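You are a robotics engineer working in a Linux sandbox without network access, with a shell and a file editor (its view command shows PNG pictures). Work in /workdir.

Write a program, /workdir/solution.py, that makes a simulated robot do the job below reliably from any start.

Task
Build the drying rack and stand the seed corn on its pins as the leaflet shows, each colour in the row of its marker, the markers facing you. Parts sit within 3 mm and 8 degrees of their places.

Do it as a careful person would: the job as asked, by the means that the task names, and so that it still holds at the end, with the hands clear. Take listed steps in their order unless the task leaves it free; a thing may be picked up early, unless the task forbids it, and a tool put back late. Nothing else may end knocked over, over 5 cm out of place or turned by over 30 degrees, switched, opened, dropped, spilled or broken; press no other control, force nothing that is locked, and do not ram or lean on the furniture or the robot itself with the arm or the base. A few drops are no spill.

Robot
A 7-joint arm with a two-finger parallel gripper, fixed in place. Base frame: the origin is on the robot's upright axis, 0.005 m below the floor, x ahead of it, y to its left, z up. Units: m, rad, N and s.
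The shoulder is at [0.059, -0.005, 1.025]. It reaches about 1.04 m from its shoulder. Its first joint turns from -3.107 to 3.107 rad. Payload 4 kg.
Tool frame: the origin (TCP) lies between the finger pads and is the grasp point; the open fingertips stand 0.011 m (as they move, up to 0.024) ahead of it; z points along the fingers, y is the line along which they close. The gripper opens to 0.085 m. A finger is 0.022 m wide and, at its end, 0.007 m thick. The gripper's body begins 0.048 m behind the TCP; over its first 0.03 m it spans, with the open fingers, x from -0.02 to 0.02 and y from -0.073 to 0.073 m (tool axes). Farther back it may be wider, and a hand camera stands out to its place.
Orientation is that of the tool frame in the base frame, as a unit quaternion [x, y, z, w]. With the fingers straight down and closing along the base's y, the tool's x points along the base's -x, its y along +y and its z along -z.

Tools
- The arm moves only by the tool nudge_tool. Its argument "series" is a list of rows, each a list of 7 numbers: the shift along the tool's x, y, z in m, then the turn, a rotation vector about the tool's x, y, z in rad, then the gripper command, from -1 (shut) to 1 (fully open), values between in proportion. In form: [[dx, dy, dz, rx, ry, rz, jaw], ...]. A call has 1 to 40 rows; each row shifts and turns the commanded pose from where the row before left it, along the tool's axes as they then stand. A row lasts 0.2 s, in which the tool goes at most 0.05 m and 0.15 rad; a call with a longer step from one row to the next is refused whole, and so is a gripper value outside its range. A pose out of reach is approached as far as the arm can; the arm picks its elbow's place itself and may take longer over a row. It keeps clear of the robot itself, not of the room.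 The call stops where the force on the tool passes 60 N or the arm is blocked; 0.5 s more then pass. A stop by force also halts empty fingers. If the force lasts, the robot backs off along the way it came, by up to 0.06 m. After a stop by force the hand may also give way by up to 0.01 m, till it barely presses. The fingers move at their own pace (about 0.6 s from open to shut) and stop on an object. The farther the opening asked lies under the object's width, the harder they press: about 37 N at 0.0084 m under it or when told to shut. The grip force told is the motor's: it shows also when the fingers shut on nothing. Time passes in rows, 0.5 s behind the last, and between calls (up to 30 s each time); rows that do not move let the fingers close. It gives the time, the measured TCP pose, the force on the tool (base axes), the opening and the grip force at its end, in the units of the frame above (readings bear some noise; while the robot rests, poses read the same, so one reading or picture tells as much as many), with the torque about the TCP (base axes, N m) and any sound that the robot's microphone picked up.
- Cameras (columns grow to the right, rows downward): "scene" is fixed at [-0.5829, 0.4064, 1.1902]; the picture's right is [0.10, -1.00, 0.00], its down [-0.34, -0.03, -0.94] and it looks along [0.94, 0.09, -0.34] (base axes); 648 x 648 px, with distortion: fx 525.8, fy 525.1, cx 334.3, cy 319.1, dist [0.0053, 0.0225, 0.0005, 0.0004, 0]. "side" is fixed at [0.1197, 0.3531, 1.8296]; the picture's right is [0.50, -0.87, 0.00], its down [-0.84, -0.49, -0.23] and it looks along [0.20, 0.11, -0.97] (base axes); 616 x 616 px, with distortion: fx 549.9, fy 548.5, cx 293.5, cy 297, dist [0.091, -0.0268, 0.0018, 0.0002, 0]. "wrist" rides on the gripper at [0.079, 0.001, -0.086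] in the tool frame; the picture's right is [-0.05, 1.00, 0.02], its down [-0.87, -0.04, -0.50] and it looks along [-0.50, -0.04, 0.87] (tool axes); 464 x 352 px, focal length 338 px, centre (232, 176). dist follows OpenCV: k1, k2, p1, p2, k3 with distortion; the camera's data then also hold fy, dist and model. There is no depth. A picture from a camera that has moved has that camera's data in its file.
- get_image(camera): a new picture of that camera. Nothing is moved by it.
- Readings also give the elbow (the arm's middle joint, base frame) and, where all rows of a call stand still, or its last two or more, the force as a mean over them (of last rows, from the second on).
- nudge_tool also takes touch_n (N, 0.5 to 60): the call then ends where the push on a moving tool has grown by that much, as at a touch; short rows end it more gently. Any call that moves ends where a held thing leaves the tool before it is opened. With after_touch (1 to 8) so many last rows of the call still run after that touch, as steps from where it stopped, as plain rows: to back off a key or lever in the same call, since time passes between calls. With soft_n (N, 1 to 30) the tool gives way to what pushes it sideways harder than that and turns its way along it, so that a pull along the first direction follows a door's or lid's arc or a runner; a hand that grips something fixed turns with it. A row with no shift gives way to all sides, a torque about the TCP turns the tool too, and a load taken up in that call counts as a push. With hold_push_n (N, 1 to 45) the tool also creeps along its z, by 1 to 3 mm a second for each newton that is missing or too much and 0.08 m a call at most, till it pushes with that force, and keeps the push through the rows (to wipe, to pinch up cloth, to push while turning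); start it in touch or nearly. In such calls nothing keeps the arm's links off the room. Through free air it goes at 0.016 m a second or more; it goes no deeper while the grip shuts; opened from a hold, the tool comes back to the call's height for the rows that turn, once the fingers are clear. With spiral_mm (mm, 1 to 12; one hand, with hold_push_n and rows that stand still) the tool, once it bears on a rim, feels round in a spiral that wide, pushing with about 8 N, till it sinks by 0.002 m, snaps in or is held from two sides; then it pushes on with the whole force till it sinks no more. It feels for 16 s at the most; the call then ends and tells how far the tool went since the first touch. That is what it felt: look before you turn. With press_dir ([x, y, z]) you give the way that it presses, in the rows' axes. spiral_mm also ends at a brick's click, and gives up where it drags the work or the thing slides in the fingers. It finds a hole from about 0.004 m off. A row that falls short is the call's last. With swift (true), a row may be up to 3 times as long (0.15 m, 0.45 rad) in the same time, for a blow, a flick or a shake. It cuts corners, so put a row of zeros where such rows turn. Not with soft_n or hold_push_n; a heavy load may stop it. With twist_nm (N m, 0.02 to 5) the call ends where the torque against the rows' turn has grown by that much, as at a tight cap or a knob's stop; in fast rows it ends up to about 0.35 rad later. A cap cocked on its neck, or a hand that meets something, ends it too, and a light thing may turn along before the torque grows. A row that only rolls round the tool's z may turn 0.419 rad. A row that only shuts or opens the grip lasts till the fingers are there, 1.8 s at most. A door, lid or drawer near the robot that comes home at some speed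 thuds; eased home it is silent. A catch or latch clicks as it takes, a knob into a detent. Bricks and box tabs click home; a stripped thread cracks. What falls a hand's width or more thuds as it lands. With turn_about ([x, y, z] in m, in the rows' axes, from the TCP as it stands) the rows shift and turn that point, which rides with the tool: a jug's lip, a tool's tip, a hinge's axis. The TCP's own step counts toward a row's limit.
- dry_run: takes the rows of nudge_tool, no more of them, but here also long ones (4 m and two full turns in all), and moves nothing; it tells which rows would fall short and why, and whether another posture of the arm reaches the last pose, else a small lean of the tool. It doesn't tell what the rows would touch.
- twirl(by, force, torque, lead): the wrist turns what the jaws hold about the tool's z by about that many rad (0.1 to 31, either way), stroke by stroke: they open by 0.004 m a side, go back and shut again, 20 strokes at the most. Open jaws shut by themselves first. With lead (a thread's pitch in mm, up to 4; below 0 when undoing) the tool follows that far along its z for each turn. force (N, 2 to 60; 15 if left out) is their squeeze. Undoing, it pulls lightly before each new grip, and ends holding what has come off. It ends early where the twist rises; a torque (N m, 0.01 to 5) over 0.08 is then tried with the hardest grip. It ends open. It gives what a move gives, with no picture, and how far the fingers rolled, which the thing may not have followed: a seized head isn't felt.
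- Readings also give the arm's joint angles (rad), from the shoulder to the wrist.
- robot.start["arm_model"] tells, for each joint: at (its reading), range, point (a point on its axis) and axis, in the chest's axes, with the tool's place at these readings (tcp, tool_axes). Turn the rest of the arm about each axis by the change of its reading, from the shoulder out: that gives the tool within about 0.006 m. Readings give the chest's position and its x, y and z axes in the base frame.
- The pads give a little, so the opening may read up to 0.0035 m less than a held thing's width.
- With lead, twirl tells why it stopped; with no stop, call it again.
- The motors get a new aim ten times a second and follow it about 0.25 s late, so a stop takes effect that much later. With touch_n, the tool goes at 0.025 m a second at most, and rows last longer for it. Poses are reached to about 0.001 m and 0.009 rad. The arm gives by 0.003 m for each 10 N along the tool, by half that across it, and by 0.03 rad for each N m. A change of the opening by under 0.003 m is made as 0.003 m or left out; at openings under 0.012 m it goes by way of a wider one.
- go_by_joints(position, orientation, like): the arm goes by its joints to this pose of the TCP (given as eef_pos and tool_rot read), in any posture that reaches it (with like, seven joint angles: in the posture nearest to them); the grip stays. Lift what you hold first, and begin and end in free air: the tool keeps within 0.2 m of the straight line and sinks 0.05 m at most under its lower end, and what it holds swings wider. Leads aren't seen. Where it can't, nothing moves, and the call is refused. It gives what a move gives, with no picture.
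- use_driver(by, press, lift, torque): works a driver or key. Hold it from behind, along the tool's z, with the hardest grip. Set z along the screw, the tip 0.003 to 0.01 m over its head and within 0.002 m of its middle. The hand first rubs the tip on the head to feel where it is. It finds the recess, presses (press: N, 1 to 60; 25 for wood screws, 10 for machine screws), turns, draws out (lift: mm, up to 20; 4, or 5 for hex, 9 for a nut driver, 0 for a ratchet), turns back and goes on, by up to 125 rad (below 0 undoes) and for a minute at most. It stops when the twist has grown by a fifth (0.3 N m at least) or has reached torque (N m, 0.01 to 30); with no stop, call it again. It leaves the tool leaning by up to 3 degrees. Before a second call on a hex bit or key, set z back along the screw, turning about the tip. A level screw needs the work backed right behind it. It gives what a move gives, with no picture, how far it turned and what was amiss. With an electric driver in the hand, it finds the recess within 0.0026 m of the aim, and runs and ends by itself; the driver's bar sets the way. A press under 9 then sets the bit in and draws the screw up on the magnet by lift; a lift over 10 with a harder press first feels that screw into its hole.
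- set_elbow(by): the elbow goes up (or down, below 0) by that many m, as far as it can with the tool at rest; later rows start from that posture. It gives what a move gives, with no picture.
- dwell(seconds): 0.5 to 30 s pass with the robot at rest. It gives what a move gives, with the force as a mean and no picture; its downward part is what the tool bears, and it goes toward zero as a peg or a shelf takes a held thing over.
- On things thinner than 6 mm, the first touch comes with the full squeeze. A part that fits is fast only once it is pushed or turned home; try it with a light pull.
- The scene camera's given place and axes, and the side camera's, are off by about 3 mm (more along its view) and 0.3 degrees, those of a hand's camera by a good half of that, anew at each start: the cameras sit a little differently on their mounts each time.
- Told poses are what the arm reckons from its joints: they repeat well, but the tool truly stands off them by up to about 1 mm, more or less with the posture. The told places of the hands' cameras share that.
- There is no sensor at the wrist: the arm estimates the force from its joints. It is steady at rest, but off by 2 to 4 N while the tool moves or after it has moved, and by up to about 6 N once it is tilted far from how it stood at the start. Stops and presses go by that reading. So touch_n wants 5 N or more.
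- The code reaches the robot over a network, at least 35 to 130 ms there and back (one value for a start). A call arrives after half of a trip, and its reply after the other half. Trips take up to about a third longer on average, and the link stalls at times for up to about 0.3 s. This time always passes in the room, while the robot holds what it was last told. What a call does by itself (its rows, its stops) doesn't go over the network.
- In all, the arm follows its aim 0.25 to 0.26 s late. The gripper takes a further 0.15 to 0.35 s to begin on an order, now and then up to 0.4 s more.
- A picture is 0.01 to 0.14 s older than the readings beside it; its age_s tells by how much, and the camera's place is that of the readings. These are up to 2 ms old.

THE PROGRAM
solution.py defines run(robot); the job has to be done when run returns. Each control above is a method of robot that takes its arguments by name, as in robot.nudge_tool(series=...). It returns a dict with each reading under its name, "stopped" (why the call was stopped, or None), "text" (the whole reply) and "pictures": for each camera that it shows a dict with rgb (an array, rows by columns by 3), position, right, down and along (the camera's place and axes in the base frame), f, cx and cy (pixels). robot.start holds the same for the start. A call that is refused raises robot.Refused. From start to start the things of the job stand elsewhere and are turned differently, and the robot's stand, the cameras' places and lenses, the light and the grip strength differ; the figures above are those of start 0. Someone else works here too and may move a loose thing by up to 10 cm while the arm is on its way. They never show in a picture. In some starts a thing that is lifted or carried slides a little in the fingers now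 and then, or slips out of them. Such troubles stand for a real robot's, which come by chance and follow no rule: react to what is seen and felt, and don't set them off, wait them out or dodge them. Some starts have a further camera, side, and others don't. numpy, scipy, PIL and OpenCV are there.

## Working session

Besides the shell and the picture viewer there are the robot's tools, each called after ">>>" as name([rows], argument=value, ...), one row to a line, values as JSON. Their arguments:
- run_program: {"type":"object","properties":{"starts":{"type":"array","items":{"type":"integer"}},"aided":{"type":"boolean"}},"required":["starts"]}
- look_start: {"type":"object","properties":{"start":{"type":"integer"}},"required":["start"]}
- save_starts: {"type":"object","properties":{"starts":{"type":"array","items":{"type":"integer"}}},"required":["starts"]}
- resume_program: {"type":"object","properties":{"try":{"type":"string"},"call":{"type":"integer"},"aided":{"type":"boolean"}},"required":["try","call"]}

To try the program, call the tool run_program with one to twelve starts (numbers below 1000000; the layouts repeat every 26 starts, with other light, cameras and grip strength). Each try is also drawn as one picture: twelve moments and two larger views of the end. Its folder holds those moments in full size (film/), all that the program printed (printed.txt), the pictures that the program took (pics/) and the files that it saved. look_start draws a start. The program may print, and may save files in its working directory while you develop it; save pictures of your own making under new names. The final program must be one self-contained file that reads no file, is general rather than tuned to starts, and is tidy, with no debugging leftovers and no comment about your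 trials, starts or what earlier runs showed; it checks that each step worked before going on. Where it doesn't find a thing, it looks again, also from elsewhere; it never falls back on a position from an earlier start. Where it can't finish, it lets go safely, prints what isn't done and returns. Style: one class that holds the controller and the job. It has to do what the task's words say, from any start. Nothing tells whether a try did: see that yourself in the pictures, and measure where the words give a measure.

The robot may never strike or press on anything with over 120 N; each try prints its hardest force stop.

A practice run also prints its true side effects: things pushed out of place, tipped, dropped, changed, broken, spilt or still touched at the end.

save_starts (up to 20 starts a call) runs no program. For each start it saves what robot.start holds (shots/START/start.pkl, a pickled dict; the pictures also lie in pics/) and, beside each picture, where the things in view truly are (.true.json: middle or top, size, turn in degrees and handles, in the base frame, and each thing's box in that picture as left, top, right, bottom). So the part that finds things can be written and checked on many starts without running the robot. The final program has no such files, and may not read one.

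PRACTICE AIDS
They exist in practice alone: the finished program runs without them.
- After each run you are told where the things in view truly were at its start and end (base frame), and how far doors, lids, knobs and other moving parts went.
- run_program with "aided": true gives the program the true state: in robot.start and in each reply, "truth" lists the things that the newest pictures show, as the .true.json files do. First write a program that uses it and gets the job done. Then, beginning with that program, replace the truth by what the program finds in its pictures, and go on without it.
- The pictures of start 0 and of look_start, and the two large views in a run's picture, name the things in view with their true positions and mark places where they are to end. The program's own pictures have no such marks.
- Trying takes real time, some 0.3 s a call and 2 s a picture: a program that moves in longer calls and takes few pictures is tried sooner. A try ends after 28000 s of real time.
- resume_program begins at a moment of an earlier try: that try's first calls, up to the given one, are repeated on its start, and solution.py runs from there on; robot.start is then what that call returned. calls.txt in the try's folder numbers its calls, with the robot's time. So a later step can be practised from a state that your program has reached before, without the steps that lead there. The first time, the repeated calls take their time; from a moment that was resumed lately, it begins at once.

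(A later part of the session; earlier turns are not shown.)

View /workdir/v/side0.png

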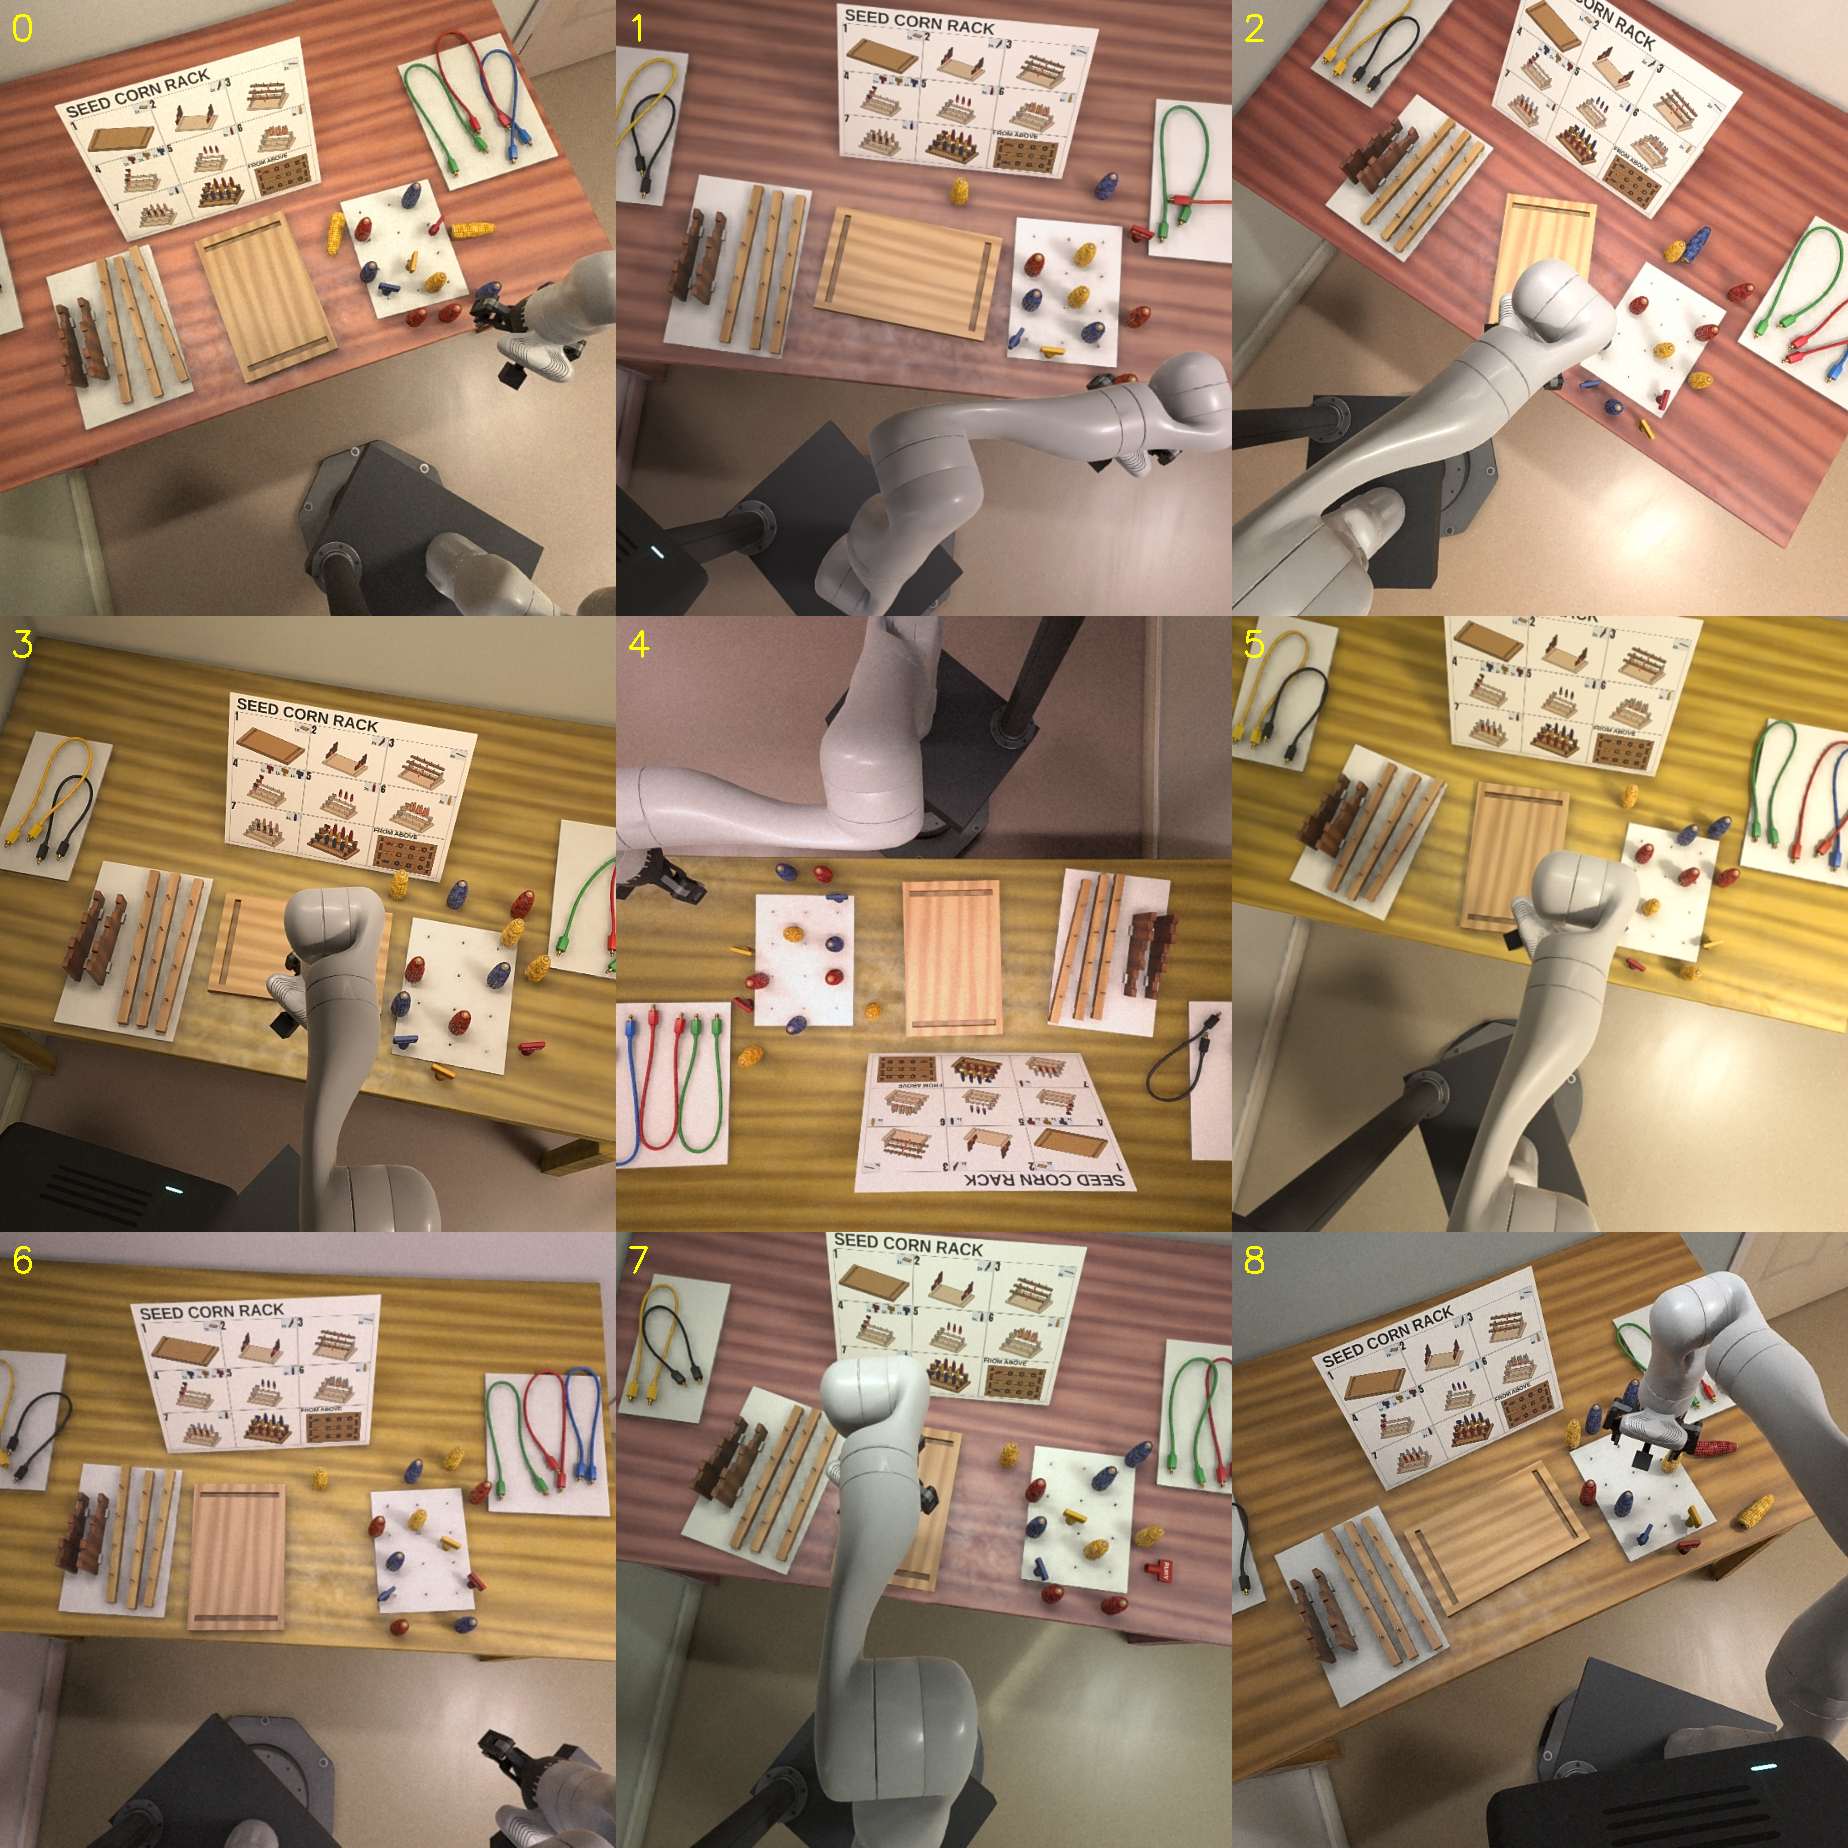

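View /workdir/v/side9.png

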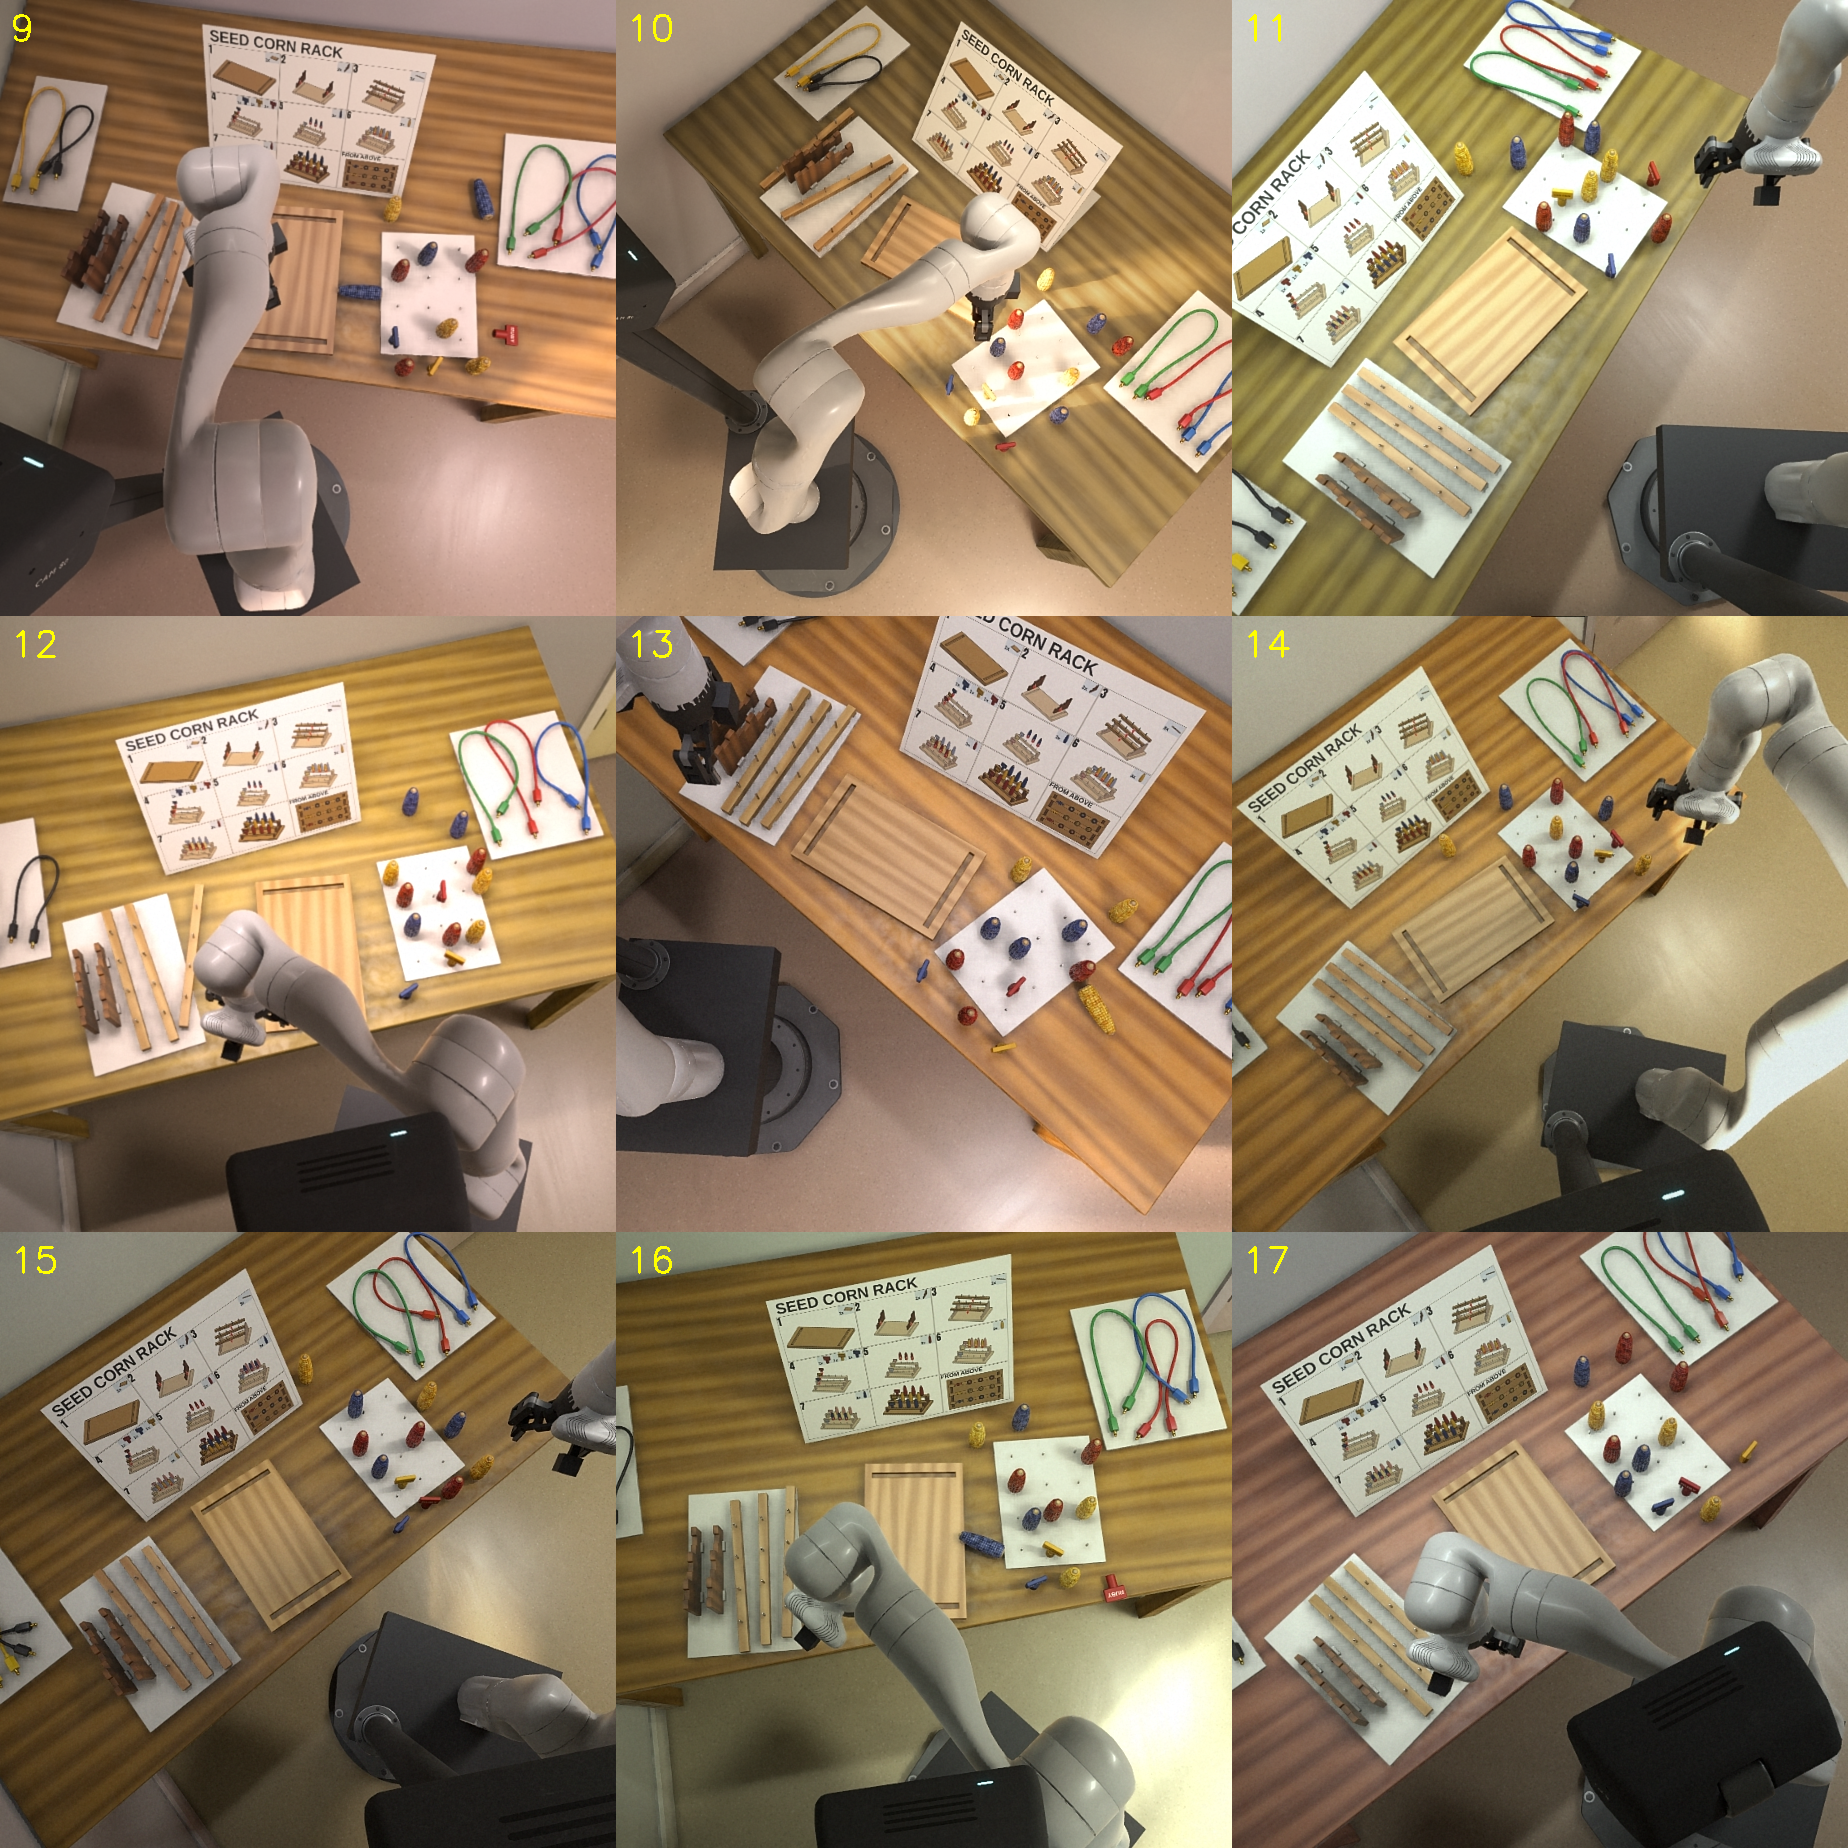

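View /workdir/v/side18.png

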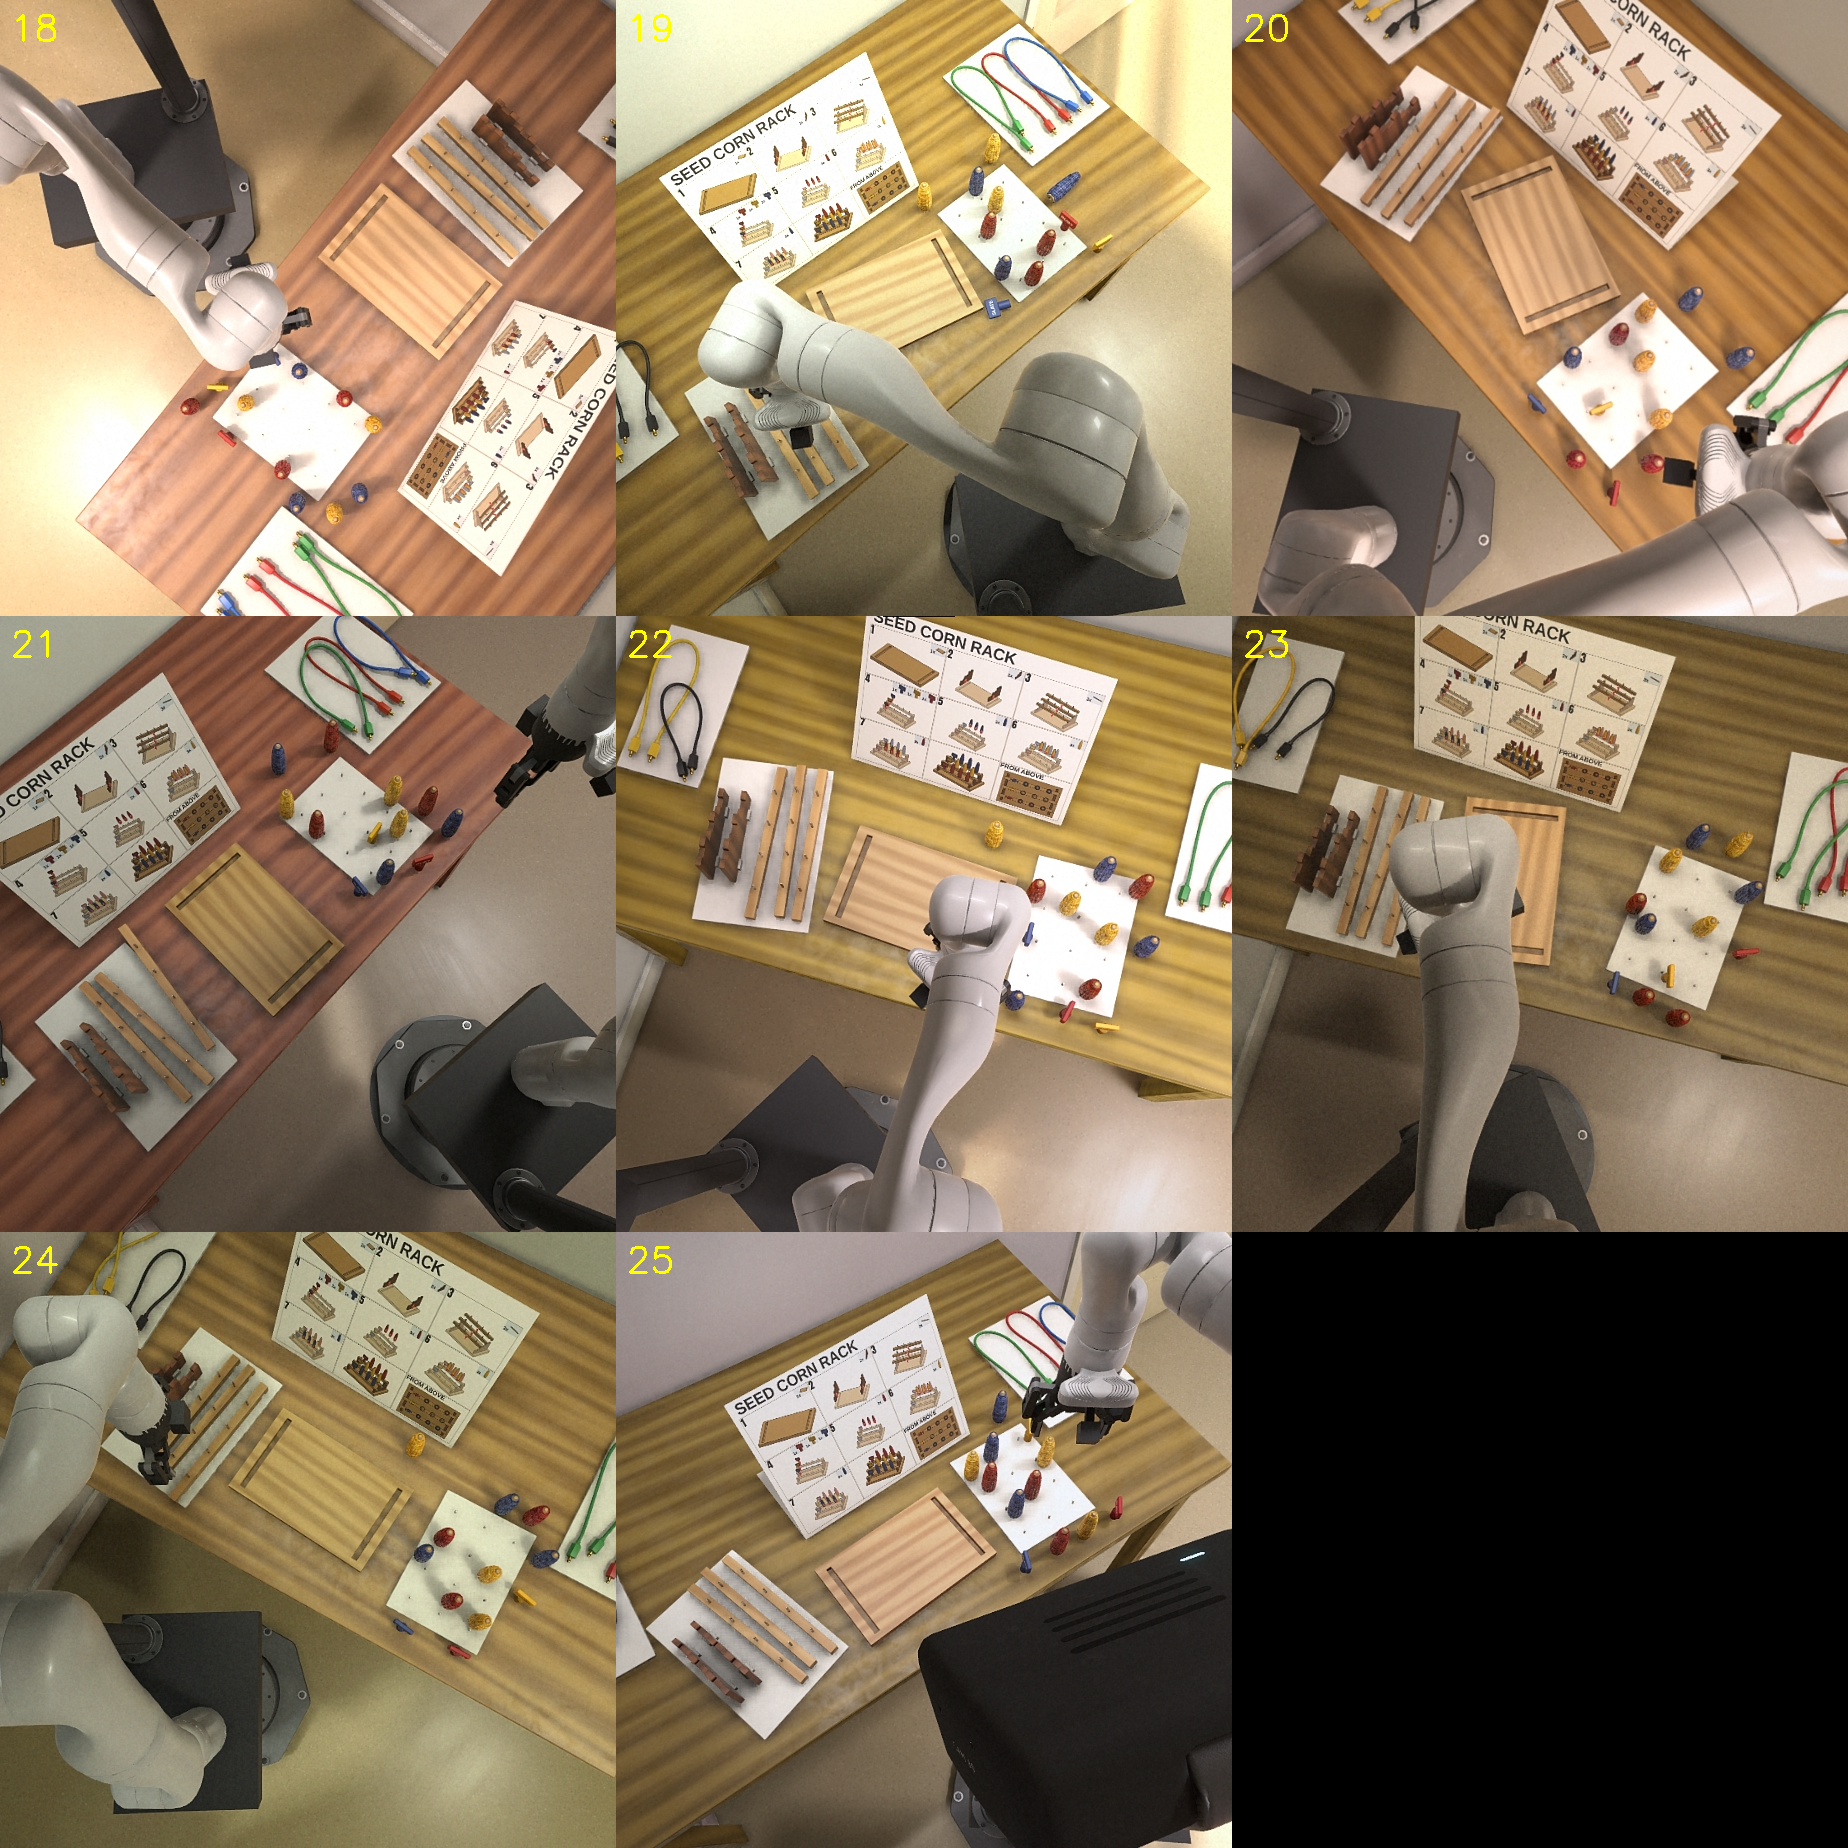

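```bash
cd /workdir; cat > tr.py <<'E'
import json,glob
def truth(s):
    T={}
    for f in glob.glob(f'shots/{s}/pics/*.true.json'):
        for t in json.load(open(f))['things']:
            T[(t['name'],tuple(t['centre']))]=t
    return sorted(T.values(),key=lambda t:t['name'])
E
python3 -c "
from tr import *
import numpy as np
for s in range(26):
    T=truth(s)
    g=lambda n:[t for t in T if n in t['name']]
    b=g('base')
    print(s,len(T),'base',[(t['centre'],t['yaw'],t['size']) for t in b],'side',g('side')[0]['size'],[t['yaw'] for t in g('side')],'rail',g('rail')[0]['size'],'ear',g('ear')[0]['size'],'mk',g('marker')[0]['size'],'TILT',[(t['name'][-6:],t['tilt']) for t in T if t['tilt']>2], 'maxr %.2f'%max(np.hypot(t['centre'][0]-.06,t['centre'][1]) for t in T))
"
```

```text
0 16 base [([0.312, 0.536, 0.753], -129.0, [0.307, 0.192, 0.017])] side [0.01, 0.163, 0.084] [139.0, 139.0] rail [0.292, 0.017, 0.038] ear [0.031, 0.031, 0.091] mk [0.04, 0.017, 0.049] TILT [('rn ear', 92), ('rn ear', 92)] maxr 0.80
1 16 base [([0.445, 0.316, 0.757], -54.0, [0.312, 0.195, 0.018])] side [0.01, 0.166, 0.086] [129.0, 129.0] rail [0.297, 0.018, 0.039] ear [0.032, 0.032, 0.093] mk [0.041, 0.018, 0.05] TILT [] maxr 0.78
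2 16 base [([0.36, 0.476, 0.758], 83.0, [0.3, 0.187, 0.017])] side [0.009, 0.159, 0.082] [145.0, 145.0] rail [0.285, 0.017, 0.037] ear [0.03, 0.03, 0.089] mk [0.039, 0.017, 0.048] TILT [('rn ear', 92)] maxr 0.81
3 16 base [([0.418, 0.443, 0.749], -53.0, [0.313, 0.196, 0.018])] side [0.01, 0.166, 0.086] [125.0, 125.0] rail [0.297, 0.018, 0.039] ear [0.032, 0.032, 0.093] mk [0.041, 0.018, 0.05] TILT [] maxr 0.74
4 16 base [([0.383, 0.358, 0.752], -141.0, [0.306, 0.191, 0.017])] side [0.01, 0.163, 0.084] [121.0, 121.0] rail [0.291, 0.017, 0.038] ear [0.031, 0.031, 0.091] mk [0.04, 0.017, 0.049] TILT [] maxr 0.72
5 16 base [([0.262, 0.541, 0.741], 63.0, [0.297, 0.186, 0.017])] side [0.009, 0.158, 0.082] [136.0, 136.0] rail [0.282, 0.017, 0.037] ear [0.03, 0.03, 0.088] mk [0.039, 0.017, 0.047] TILT [] maxr 0.76
6 16 base [([0.408, 0.399, 0.752], 45.0, [0.297, 0.186, 0.017])] side [0.009, 0.158, 0.082] [131.0, 131.0] rail [0.282, 0.017, 0.037] ear [0.03, 0.03, 0.088] mk [0.039, 0.017, 0.047] TILT [] maxr 0.82
7 16 base [([0.469, 0.342, 0.749], 29.0, [0.316, 0.198, 0.018])] side [0.01, 0.168, 0.087] [107.0, 107.0] rail [0.3, 0.018, 0.04] ear [0.032, 0.032, 0.094] mk [0.041, 0.018, 0.05] TILT [('marker', 101)] maxr 0.76
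8 16 base [([0.328, 0.465, 0.742], -41.0, [0.32, 0.2, 0.018])] side [0.01, 0.17, 0.088] [139.0, 139.0] rail [0.304, 0.018, 0.04] ear [0.032, 0.032, 0.095] mk [0.042, 0.018, 0.051] TILT [('rn ear', 92), ('rn ear', 92)] maxr 0.72
9 16 base [([0.304, 0.453, 0.749], 59.0, [0.315, 0.197, 0.018])] side [0.01, 0.167, 0.087] [138.0, 138.0] rail [0.299, 0.018, 0.039] ear [0.032, 0.032, 0.093] mk [0.041, 0.018, 0.05] TILT [('marker', 101)] maxr 0.69
10 16 base [([0.347, 0.513, 0.745], -30.0, [0.302, 0.189, 0.017])] side [0.009, 0.161, 0.083] [135.0, 135.0] rail [0.287, 0.017, 0.038] ear [0.031, 0.031, 0.09] mk [0.04, 0.017, 0.048] TILT [] maxr 0.79
11 16 base [([0.35, 0.531, 0.751], -40.0, [0.319, 0.199, 0.018])] side [0.01, 0.169, 0.088] [147.0, 147.0] rail [0.303, 0.018, 0.04] ear [0.032, 0.032, 0.095] mk [0.042, 0.018, 0.051] TILT [] maxr 0.85
12 16 base [([0.389, 0.358, 0.74], -158.0, [0.307, 0.192, 0.017])] side [0.01, 0.163, 0.084] [124.0, 124.0] rail [0.291, 0.017, 0.038] ear [0.031, 0.031, 0.091] mk [0.04, 0.017, 0.049] TILT [('n rail', 6)] maxr 0.75
13 16 base [([0.353, 0.396, 0.757], -28.0, [0.3, 0.188, 0.017])] side [0.009, 0.16, 0.083] [154.0, 154.0] rail [0.285, 0.017, 0.038] ear [0.03, 0.03, 0.089] mk [0.039, 0.017, 0.048] TILT [('rn ear', 92)] maxr 0.77
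14 16 base [([0.321, 0.451, 0.75], -42.0, [0.306, 0.191, 0.017])] side [0.01, 0.163, 0.084] [153.0, 153.0] rail [0.291, 0.017, 0.038] ear [0.031, 0.031, 0.091] mk [0.04, 0.017, 0.049] TILT [] maxr 0.72
15 16 base [([0.216, 0.486, 0.74], -127.0, [0.308, 0.193, 0.017])] side [0.01, 0.164, 0.085] [148.0, 148.0] rail [0.293, 0.017, 0.039] ear [0.031, 0.031, 0.092] mk [0.04, 0.017, 0.049] TILT [] maxr 0.76
16 16 base [([0.277, 0.505, 0.753], -138.0, [0.301, 0.188, 0.017])] side [0.009, 0.16, 0.083] [136.0, 136.0] rail [0.286, 0.017, 0.038] ear [0.03, 0.03, 0.089] mk [0.04, 0.017, 0.048] TILT [('rn ear', 78), ('marker', 102)] maxr 0.77
17 16 base [([0.274, 0.485, 0.756], -123.0, [0.296, 0.185, 0.017])] side [0.009, 0.157, 0.081] [158.0, 158.0] rail [0.281, 0.017, 0.037] ear [0.03, 0.03, 0.088] mk [0.039, 0.017, 0.047] TILT [] maxr 0.74
18 16 base [([0.361, 0.517, 0.753], 37.0, [0.299, 0.187, 0.017])] side [0.009, 0.159, 0.082] [123.0, 123.0] rail [0.284, 0.017, 0.037] ear [0.03, 0.03, 0.089] mk [0.039, 0.017, 0.048] TILT [] maxr 0.78
19 16 base [([0.515, 0.283, 0.743], -72.0, [0.309, 0.193, 0.017])] side [0.01, 0.164, 0.085] [117.0, 117.0] rail [0.294, 0.017, 0.039] ear [0.031, 0.031, 0.092] mk [0.041, 0.017, 0.049] TILT [('rn ear', 92), ('marker', 101)] maxr 0.75
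20 16 base [([0.254, 0.535, 0.755], -58.0, [0.298, 0.186, 0.017])] side [0.009, 0.158, 0.082] [156.0, 156.0] rail [0.283, 0.017, 0.037] ear [0.03, 0.03, 0.088] mk [0.039, 0.017, 0.047] TILT [] maxr 0.73
21 16 base [([0.591, 0.226, 0.747], -174.0, [0.304, 0.19, 0.017])] side [0.009, 0.161, 0.084] [96.0, 96.0] rail [0.289, 0.017, 0.038] ear [0.031, 0.031, 0.09] mk [0.04, 0.017, 0.048] TILT [] maxr 0.78
22 16 base [([0.496, 0.287, 0.751], -63.0, [0.311, 0.194, 0.017])] side [0.01, 0.165, 0.085] [129.0, 129.0] rail [0.295, 0.017, 0.039] ear [0.031, 0.031, 0.092] mk [0.041, 0.017, 0.05] TILT [] maxr 0.73
23 16 base [([0.253, 0.554, 0.741], -120.0, [0.305, 0.191, 0.017])] side [0.01, 0.162, 0.084] [142.0, 142.0] rail [0.29, 0.017, 0.038] ear [0.031, 0.031, 0.091] mk [0.04, 0.017, 0.049] TILT [] maxr 0.75
24 16 base [([0.286, 0.447, 0.751], 145.0, [0.302, 0.189, 0.017])] side [0.009, 0.16, 0.083] [142.0, 142.0] rail [0.287, 0.017, 0.038] ear [0.031, 0.031, 0.09] mk [0.04, 0.017, 0.048] TILT [] maxr 0.73
25 16 base [([0.364, 0.352, 0.751], -49.0, [0.301, 0.188, 0.017])] side [0.009, 0.16, 0.083] [144.0, 144.0] rail [0.286, 0.017, 0.038] ear [0.031, 0.031, 0.089] mk [0.04, 0.017, 0.048] TILT [] maxr 0.69
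```

```bash
cd /workdir; cat > lib0.py <<'E'
import numpy as np, cv2, pickle, time
from scipy.spatial.transform import Rotation as Rot
def down(yaw):
    """fingers down, tool x pointing to -yaw direction"""
    c,s=np.cos(yaw),np.sin(yaw)
    return np.array([[-c,-s,0],[-s,c,0],[0,0,-1.]]).T
class A:
    def __init__(s,robot):
        s.r=robot; s.upd(robot.start); s.jaw=1; s.n=0
        w=robot.start['pictures'].get('wrist') or robot.get_image(camera='wrist')['pictures']['wrist']
        s.cp=s.R.T@(w['position']-s.p); s.cR=s.R.T@np.array([w['right'],w['down'],w['along']]).T
        s.shots=[]
    def upd(s,o):
        s.o=o; s.p=np.array(o['eef_pos']); s.R=Rot.from_quat(o['tool_rot']).as_matrix(); return o
    def rows(s,p,R,step=.04,turn=.12):
        rv=Rot.from_matrix(s.R.T@R).as_rotvec(); d=np.array(p)-s.p
        n=int(max(1,np.ceil(np.linalg.norm(d)/step),np.ceil(np.linalg.norm(rv)/turn)))
        return [list(map(float,[*((s.R@Rot.from_rotvec(rv*i/n).as_matrix()).T@d/n),*(rv/n),s.jaw])) for i in range(n)]
    def go(s,p,R=None,step=.04,turn=.12,**k):
        R=s.R if R is None else R
        rows=s.rows(p,R,step,turn)
        for i in range(0,len(rows),40):
            t=time.time()
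            s.upd(s.r.nudge_tool(series=rows[i:i+40],**k))
            if s.o['stopped']: print('STOP',s.o['stopped']); break
        print('go',np.round(p,4),'err',np.round((s.p-p)*1000,1),np.round(Rot.from_matrix(s.R.T@R).as_rotvec(),4),s.o['joint angles'],s.o['ft_force'],list(s.o['pictures']),'%.1f'%(time.time()-t))
        return s.o
    def shot(s,name,cam='wrist'):
        t=time.time()
        o=s.r.get_image(camera=cam); s.shots.append((name,o)); pickle.dump(s.shots,open('shots.pkl','wb')); print('shot',name,time.time()-t); return o
    def look(s,target,dist,az,el):
        """camera looks at target, heading az, pitched down by el"""
        al=np.array([np.cos(az)*np.cos(el),np.sin(az)*np.cos(el),-np.sin(el)])
        ri=np.array([-np.sin(az),np.cos(az),0]); dn=np.cross(al,ri)
        R=np.array([ri,dn,al]).T@s.cR.T
        R=Rot.from_matrix(R).as_matrix()
        return s.go(np.array(target)-dist*al-R@s.cp,R)
E
cat lib0.py > solution.py; cat >> solution.py <<'E'
def run(robot):
    a=A(robot)
    print(robot.start.keys()); print(robot.start['truth'])
    D=np.radians
    az=D(47)
    a.go([.35,.35,1.05],down(az)); print(a.o['text']); print(a.o.keys())
    L=np.array([.43,.70,.86])
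    a.look(L,.42,az,D(45)); o=a.shot('leaf'); print(o['text'],o.keys())
    a.look(L,.28,az,D(45)); a.shot('leaf2')
    ri=np.array([np.sin(az),-np.cos(az),0]); up=np.array([np.cos(az)*.6,np.sin(az)*.6,.8])
    for u in (.06,-.05):
      for v in (-.11,0,.11):
        a.look(L+u*up+v*ri,.20,az,D(45)); a.shot('leafz')
    a.go([.3,.45,1.05],down(az))
    a.look([.312,.536,.76],.35,az,D(75)); a.shot('base')
    a.look([.134,.718,.77],.3,az,D(70)); a.shot('rails')
    a.look([.05,.78,.79],.25,az,D(70)); a.shot('sides')
    a.look([.069,.773,.79],.22,az+D(90),D(35)); a.shot('sides2')
    a.look([.174,.698,.77],.25,az+D(90),D(35)); a.shot('rails2')
    a.go([.3,.45,1.05],down(az))
    a.look([.52,.3,.78],.35,az,D(70)); a.shot('ears')
    a.look([.438,.328,.78],.19,D(18),D(40)); a.shot('mark')
E
```

```text
(no output)
```

>>> run_program(starts=[0], aided=true)

```text
start 0: the program ran to its end; ended at 35 s after 33 calls; force stops 0; side effects: none; picture: runs/003_start0/film.png
truly, at the start (base frame, m): drying rack base middle [0.312, 0.536, 0.753], turned -129.0 degrees; stepped side middle [0.038, 0.8, 0.795], turned 139.0 degrees; stepped side middle [0.069, 0.773, 0.795], turned 139.0 degrees; pin rail middle [0.104, 0.754, 0.772], turned -136.0 degrees; blue name marker middle [0.438, 0.328, 0.777], turned -72.0 degrees; blue corn ear middle [0.627, 0.378, 0.798], turned -32.0 degrees; blue corn ear middle [0.526, 0.16, 0.79], turned 2.0 degrees; blue corn ear middle [0.445, 0.377, 0.798], turned 4.0 degrees; pin rail middle [0.134, 0.718, 0.772], turned -131.0 degrees; yellow name marker middle [0.507, 0.311, 0.777], turned 17.0 degrees; yellow corn ear middle [0.49, 0.475, 0.76], turned 111.0 degrees; yellow corn ear middle [0.638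, 0.237, 0.76], turned -143.0 degrees; yellow corn ear middle [0.49, 0.255, 0.798], turned -11.0 degrees; pin rail middle [0.174, 0.698, 0.772], turned -127.0 degrees; red name marker middle [0.597, 0.306, 0.777], turned 175.0 degrees; red corn ear middle [0.452, 0.204, 0.79], turned -19.0 degrees
truly, at the end (base frame, m): drying rack base middle [0.312, 0.536, 0.753], turned -129.0 degrees; stepped side middle [0.038, 0.8, 0.795], turned 139.0 degrees; stepped side middle [0.069, 0.773, 0.795], turned 139.0 degrees; pin rail middle [0.104, 0.754, 0.772], turned -136.0 degrees; blue name marker middle [0.438, 0.328, 0.777], turned -72.0 degrees; blue corn ear middle [0.627, 0.378, 0.798], turned -32.0 degrees; blue corn ear middle [0.526, 0.16, 0.79], turned 2.0 degrees; blue corn ear middle [0.445, 0.377, 0.798], turned 4.0 degrees; pin rail middle [0.134, 0.718, 0.772], turned -131.0 degrees; yellow name marker middle [0.507, 0.311, 0.777], turned 17.0 degrees; yellow corn ear middle [0.49, 0.475, 0.76], turned 111.0 degrees; yellow corn ear middle [0.638, 0.237, 0.76], turned -143.0 degrees; yellow corn ear middle [0.49, 0.255, 0.798], turned -11.0 degrees; pin rail middle [0.174, 0.698, 0.772], turned -127.0 degrees; red name marker middle [0.597, 0.306, 0.777], turned 175.0 degrees; red corn ear middle [0.452, 0.204, 0.79], turned -19.0 degrees
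019, 0.796, 1.665, 2.815] [0.0, 0.5, -0.3] [] 1.4
shot leafz 0.453460693359375
go [0.4209 0.6998 0.9875] err [-61.    5.2   2.3] [ 0.0061  0.0069 -0.0023] [1.197, 1.21, -0.717, 0.019, 0.792, 1.658, 2.826] [-0.4, 0.5, 1.1] [] 0.5
shot leafz 0.32538390159606934
go [0.5013 0.6247 0.9875] err [-0.   0.1  0.3] [0.0002 0.0015 0.0021] [0.923, 1.169, -0.712, 0.145, 0.714, 1.599, 3.004] [0.9, -0.1, 0.6] [] 1.1
shot leafz 0.632042646408081
go [0.2954 0.7265 0.8995] err [ 0.7  0.2 -0. ] [0.0002 0.0015 0.0021] [1.169, 1.159, -0.641, 0.504, 0.726, 1.344, 2.539] [1.0, 0.0, -0.6] [] 1.4
shot leafz 0.37616896629333496
go [0.3759 0.6515 0.8995] err [-0.8 -0.2  0.1] [0.0038 0.0032 0.0017] [0.909, 1.031, -0.705, 0.859, 0.744, 1.183, 2.553] [0.0, -0.3, 0.3] [] 0.7
shot leafz 0.4003884792327881
go [0.4563 0.5765 0.8995] err [ 0.3 -0.9  0.3] [-0.0061 -0.0012 -0.0042] [0.696, 0.977, -0.73, 1.0, 0.726, 1.117, 2.663] [-0.9, 0.6, 0.6] [] 0.6
shot leafz 0.7066774368286133
go [0.3  0.45 1.05] err [0.5 0.6 0.3] [ 0.0018  0.0008 -0.0013] [0.642, 0.623, -0.855, 1.173, 0.456, 1.532, 2.545] [0.5, -0.4, -1.0] [] 1.5
go [0.2829 0.5143 0.995 ] err [-0.6  0.2  1.1] [-0.0004 -0.0051  0.0002] [0.894, 0.967, -0.789, 0.684, 0.469, 1.864, 2.627] [2.0, 2.0, 1.1] [] 0.7
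shot base 0.40389442443847656
go [0.1026 0.6939 0.954 ] err [ 56.6 -58.1  12.8] [-0.002  -0.0261 -0.0007] [1.358, 1.236, -0.682, 0.016, 0.548, 2.053, 2.595] [1.6, 0.7, -0.6] [] 1.0
shot rails 0.7858545780181885
go [0.0303 0.7684 0.927 ] err [ 129.4 -132.6   40. ] [-0.0004 -0.0254  0.0021] [1.356, 1.236, -0.682, 0.019, 0.546, 2.053, 2.595] [1.6, 0.4, -0.4] [] 0.5
shot sides 0.289165735244751
go [0.1172 0.7192 0.8724] err [ 18.1 -33.3  35.4] [-0.0598 -0.1887 -0.6367] [1.059, 1.41, -1.887, 0.791, 1.548, 1.702, 3.065] [1.0, 0.1, 0.7] [] 2.0
shot sides2 0.43145179748535156
go [0.2402 0.6274 0.8697] err [-103.8   57.7   38.2] [-0.0589 -0.1822 -0.6247] [1.061, 1.438, -1.969, 0.81, 1.623, 1.735, 3.065] [0.0, 0.8, -0.2] [] 0.5
shot rails2 0.7937006950378418
go [0.3  0.45 1.05] err [-1.5 -0.9  1.3] [-0.0008  0.0018 -0.0076] [0.504, 0.925, -1.571, 1.175, 0.965, 1.805, 2.204] [0.7, 0.5, -0.5] [] 1.5
go [0.477  0.2634 1.011 ] err [0.5 1.3 0.2] [-0.0069  0.0026  0.0029] [0.061, 1.023, -1.534, 1.127, 0.972, 1.918, 2.768] [0.7, 1.3, 0.9] [] 1.5
shot ears 0.6428647041320801
go [0.3965 0.3214 0.8491] err [-0.9 -0.4  0.9] [-0.0033 -0.0036 -0.0016] [0.145, 0.803, -1.131, 2.037, 1.363, 0.941, 1.466] [-0.8, -0.2, -0.1] [] 1.4
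shot mark 0.5061235427856445
```

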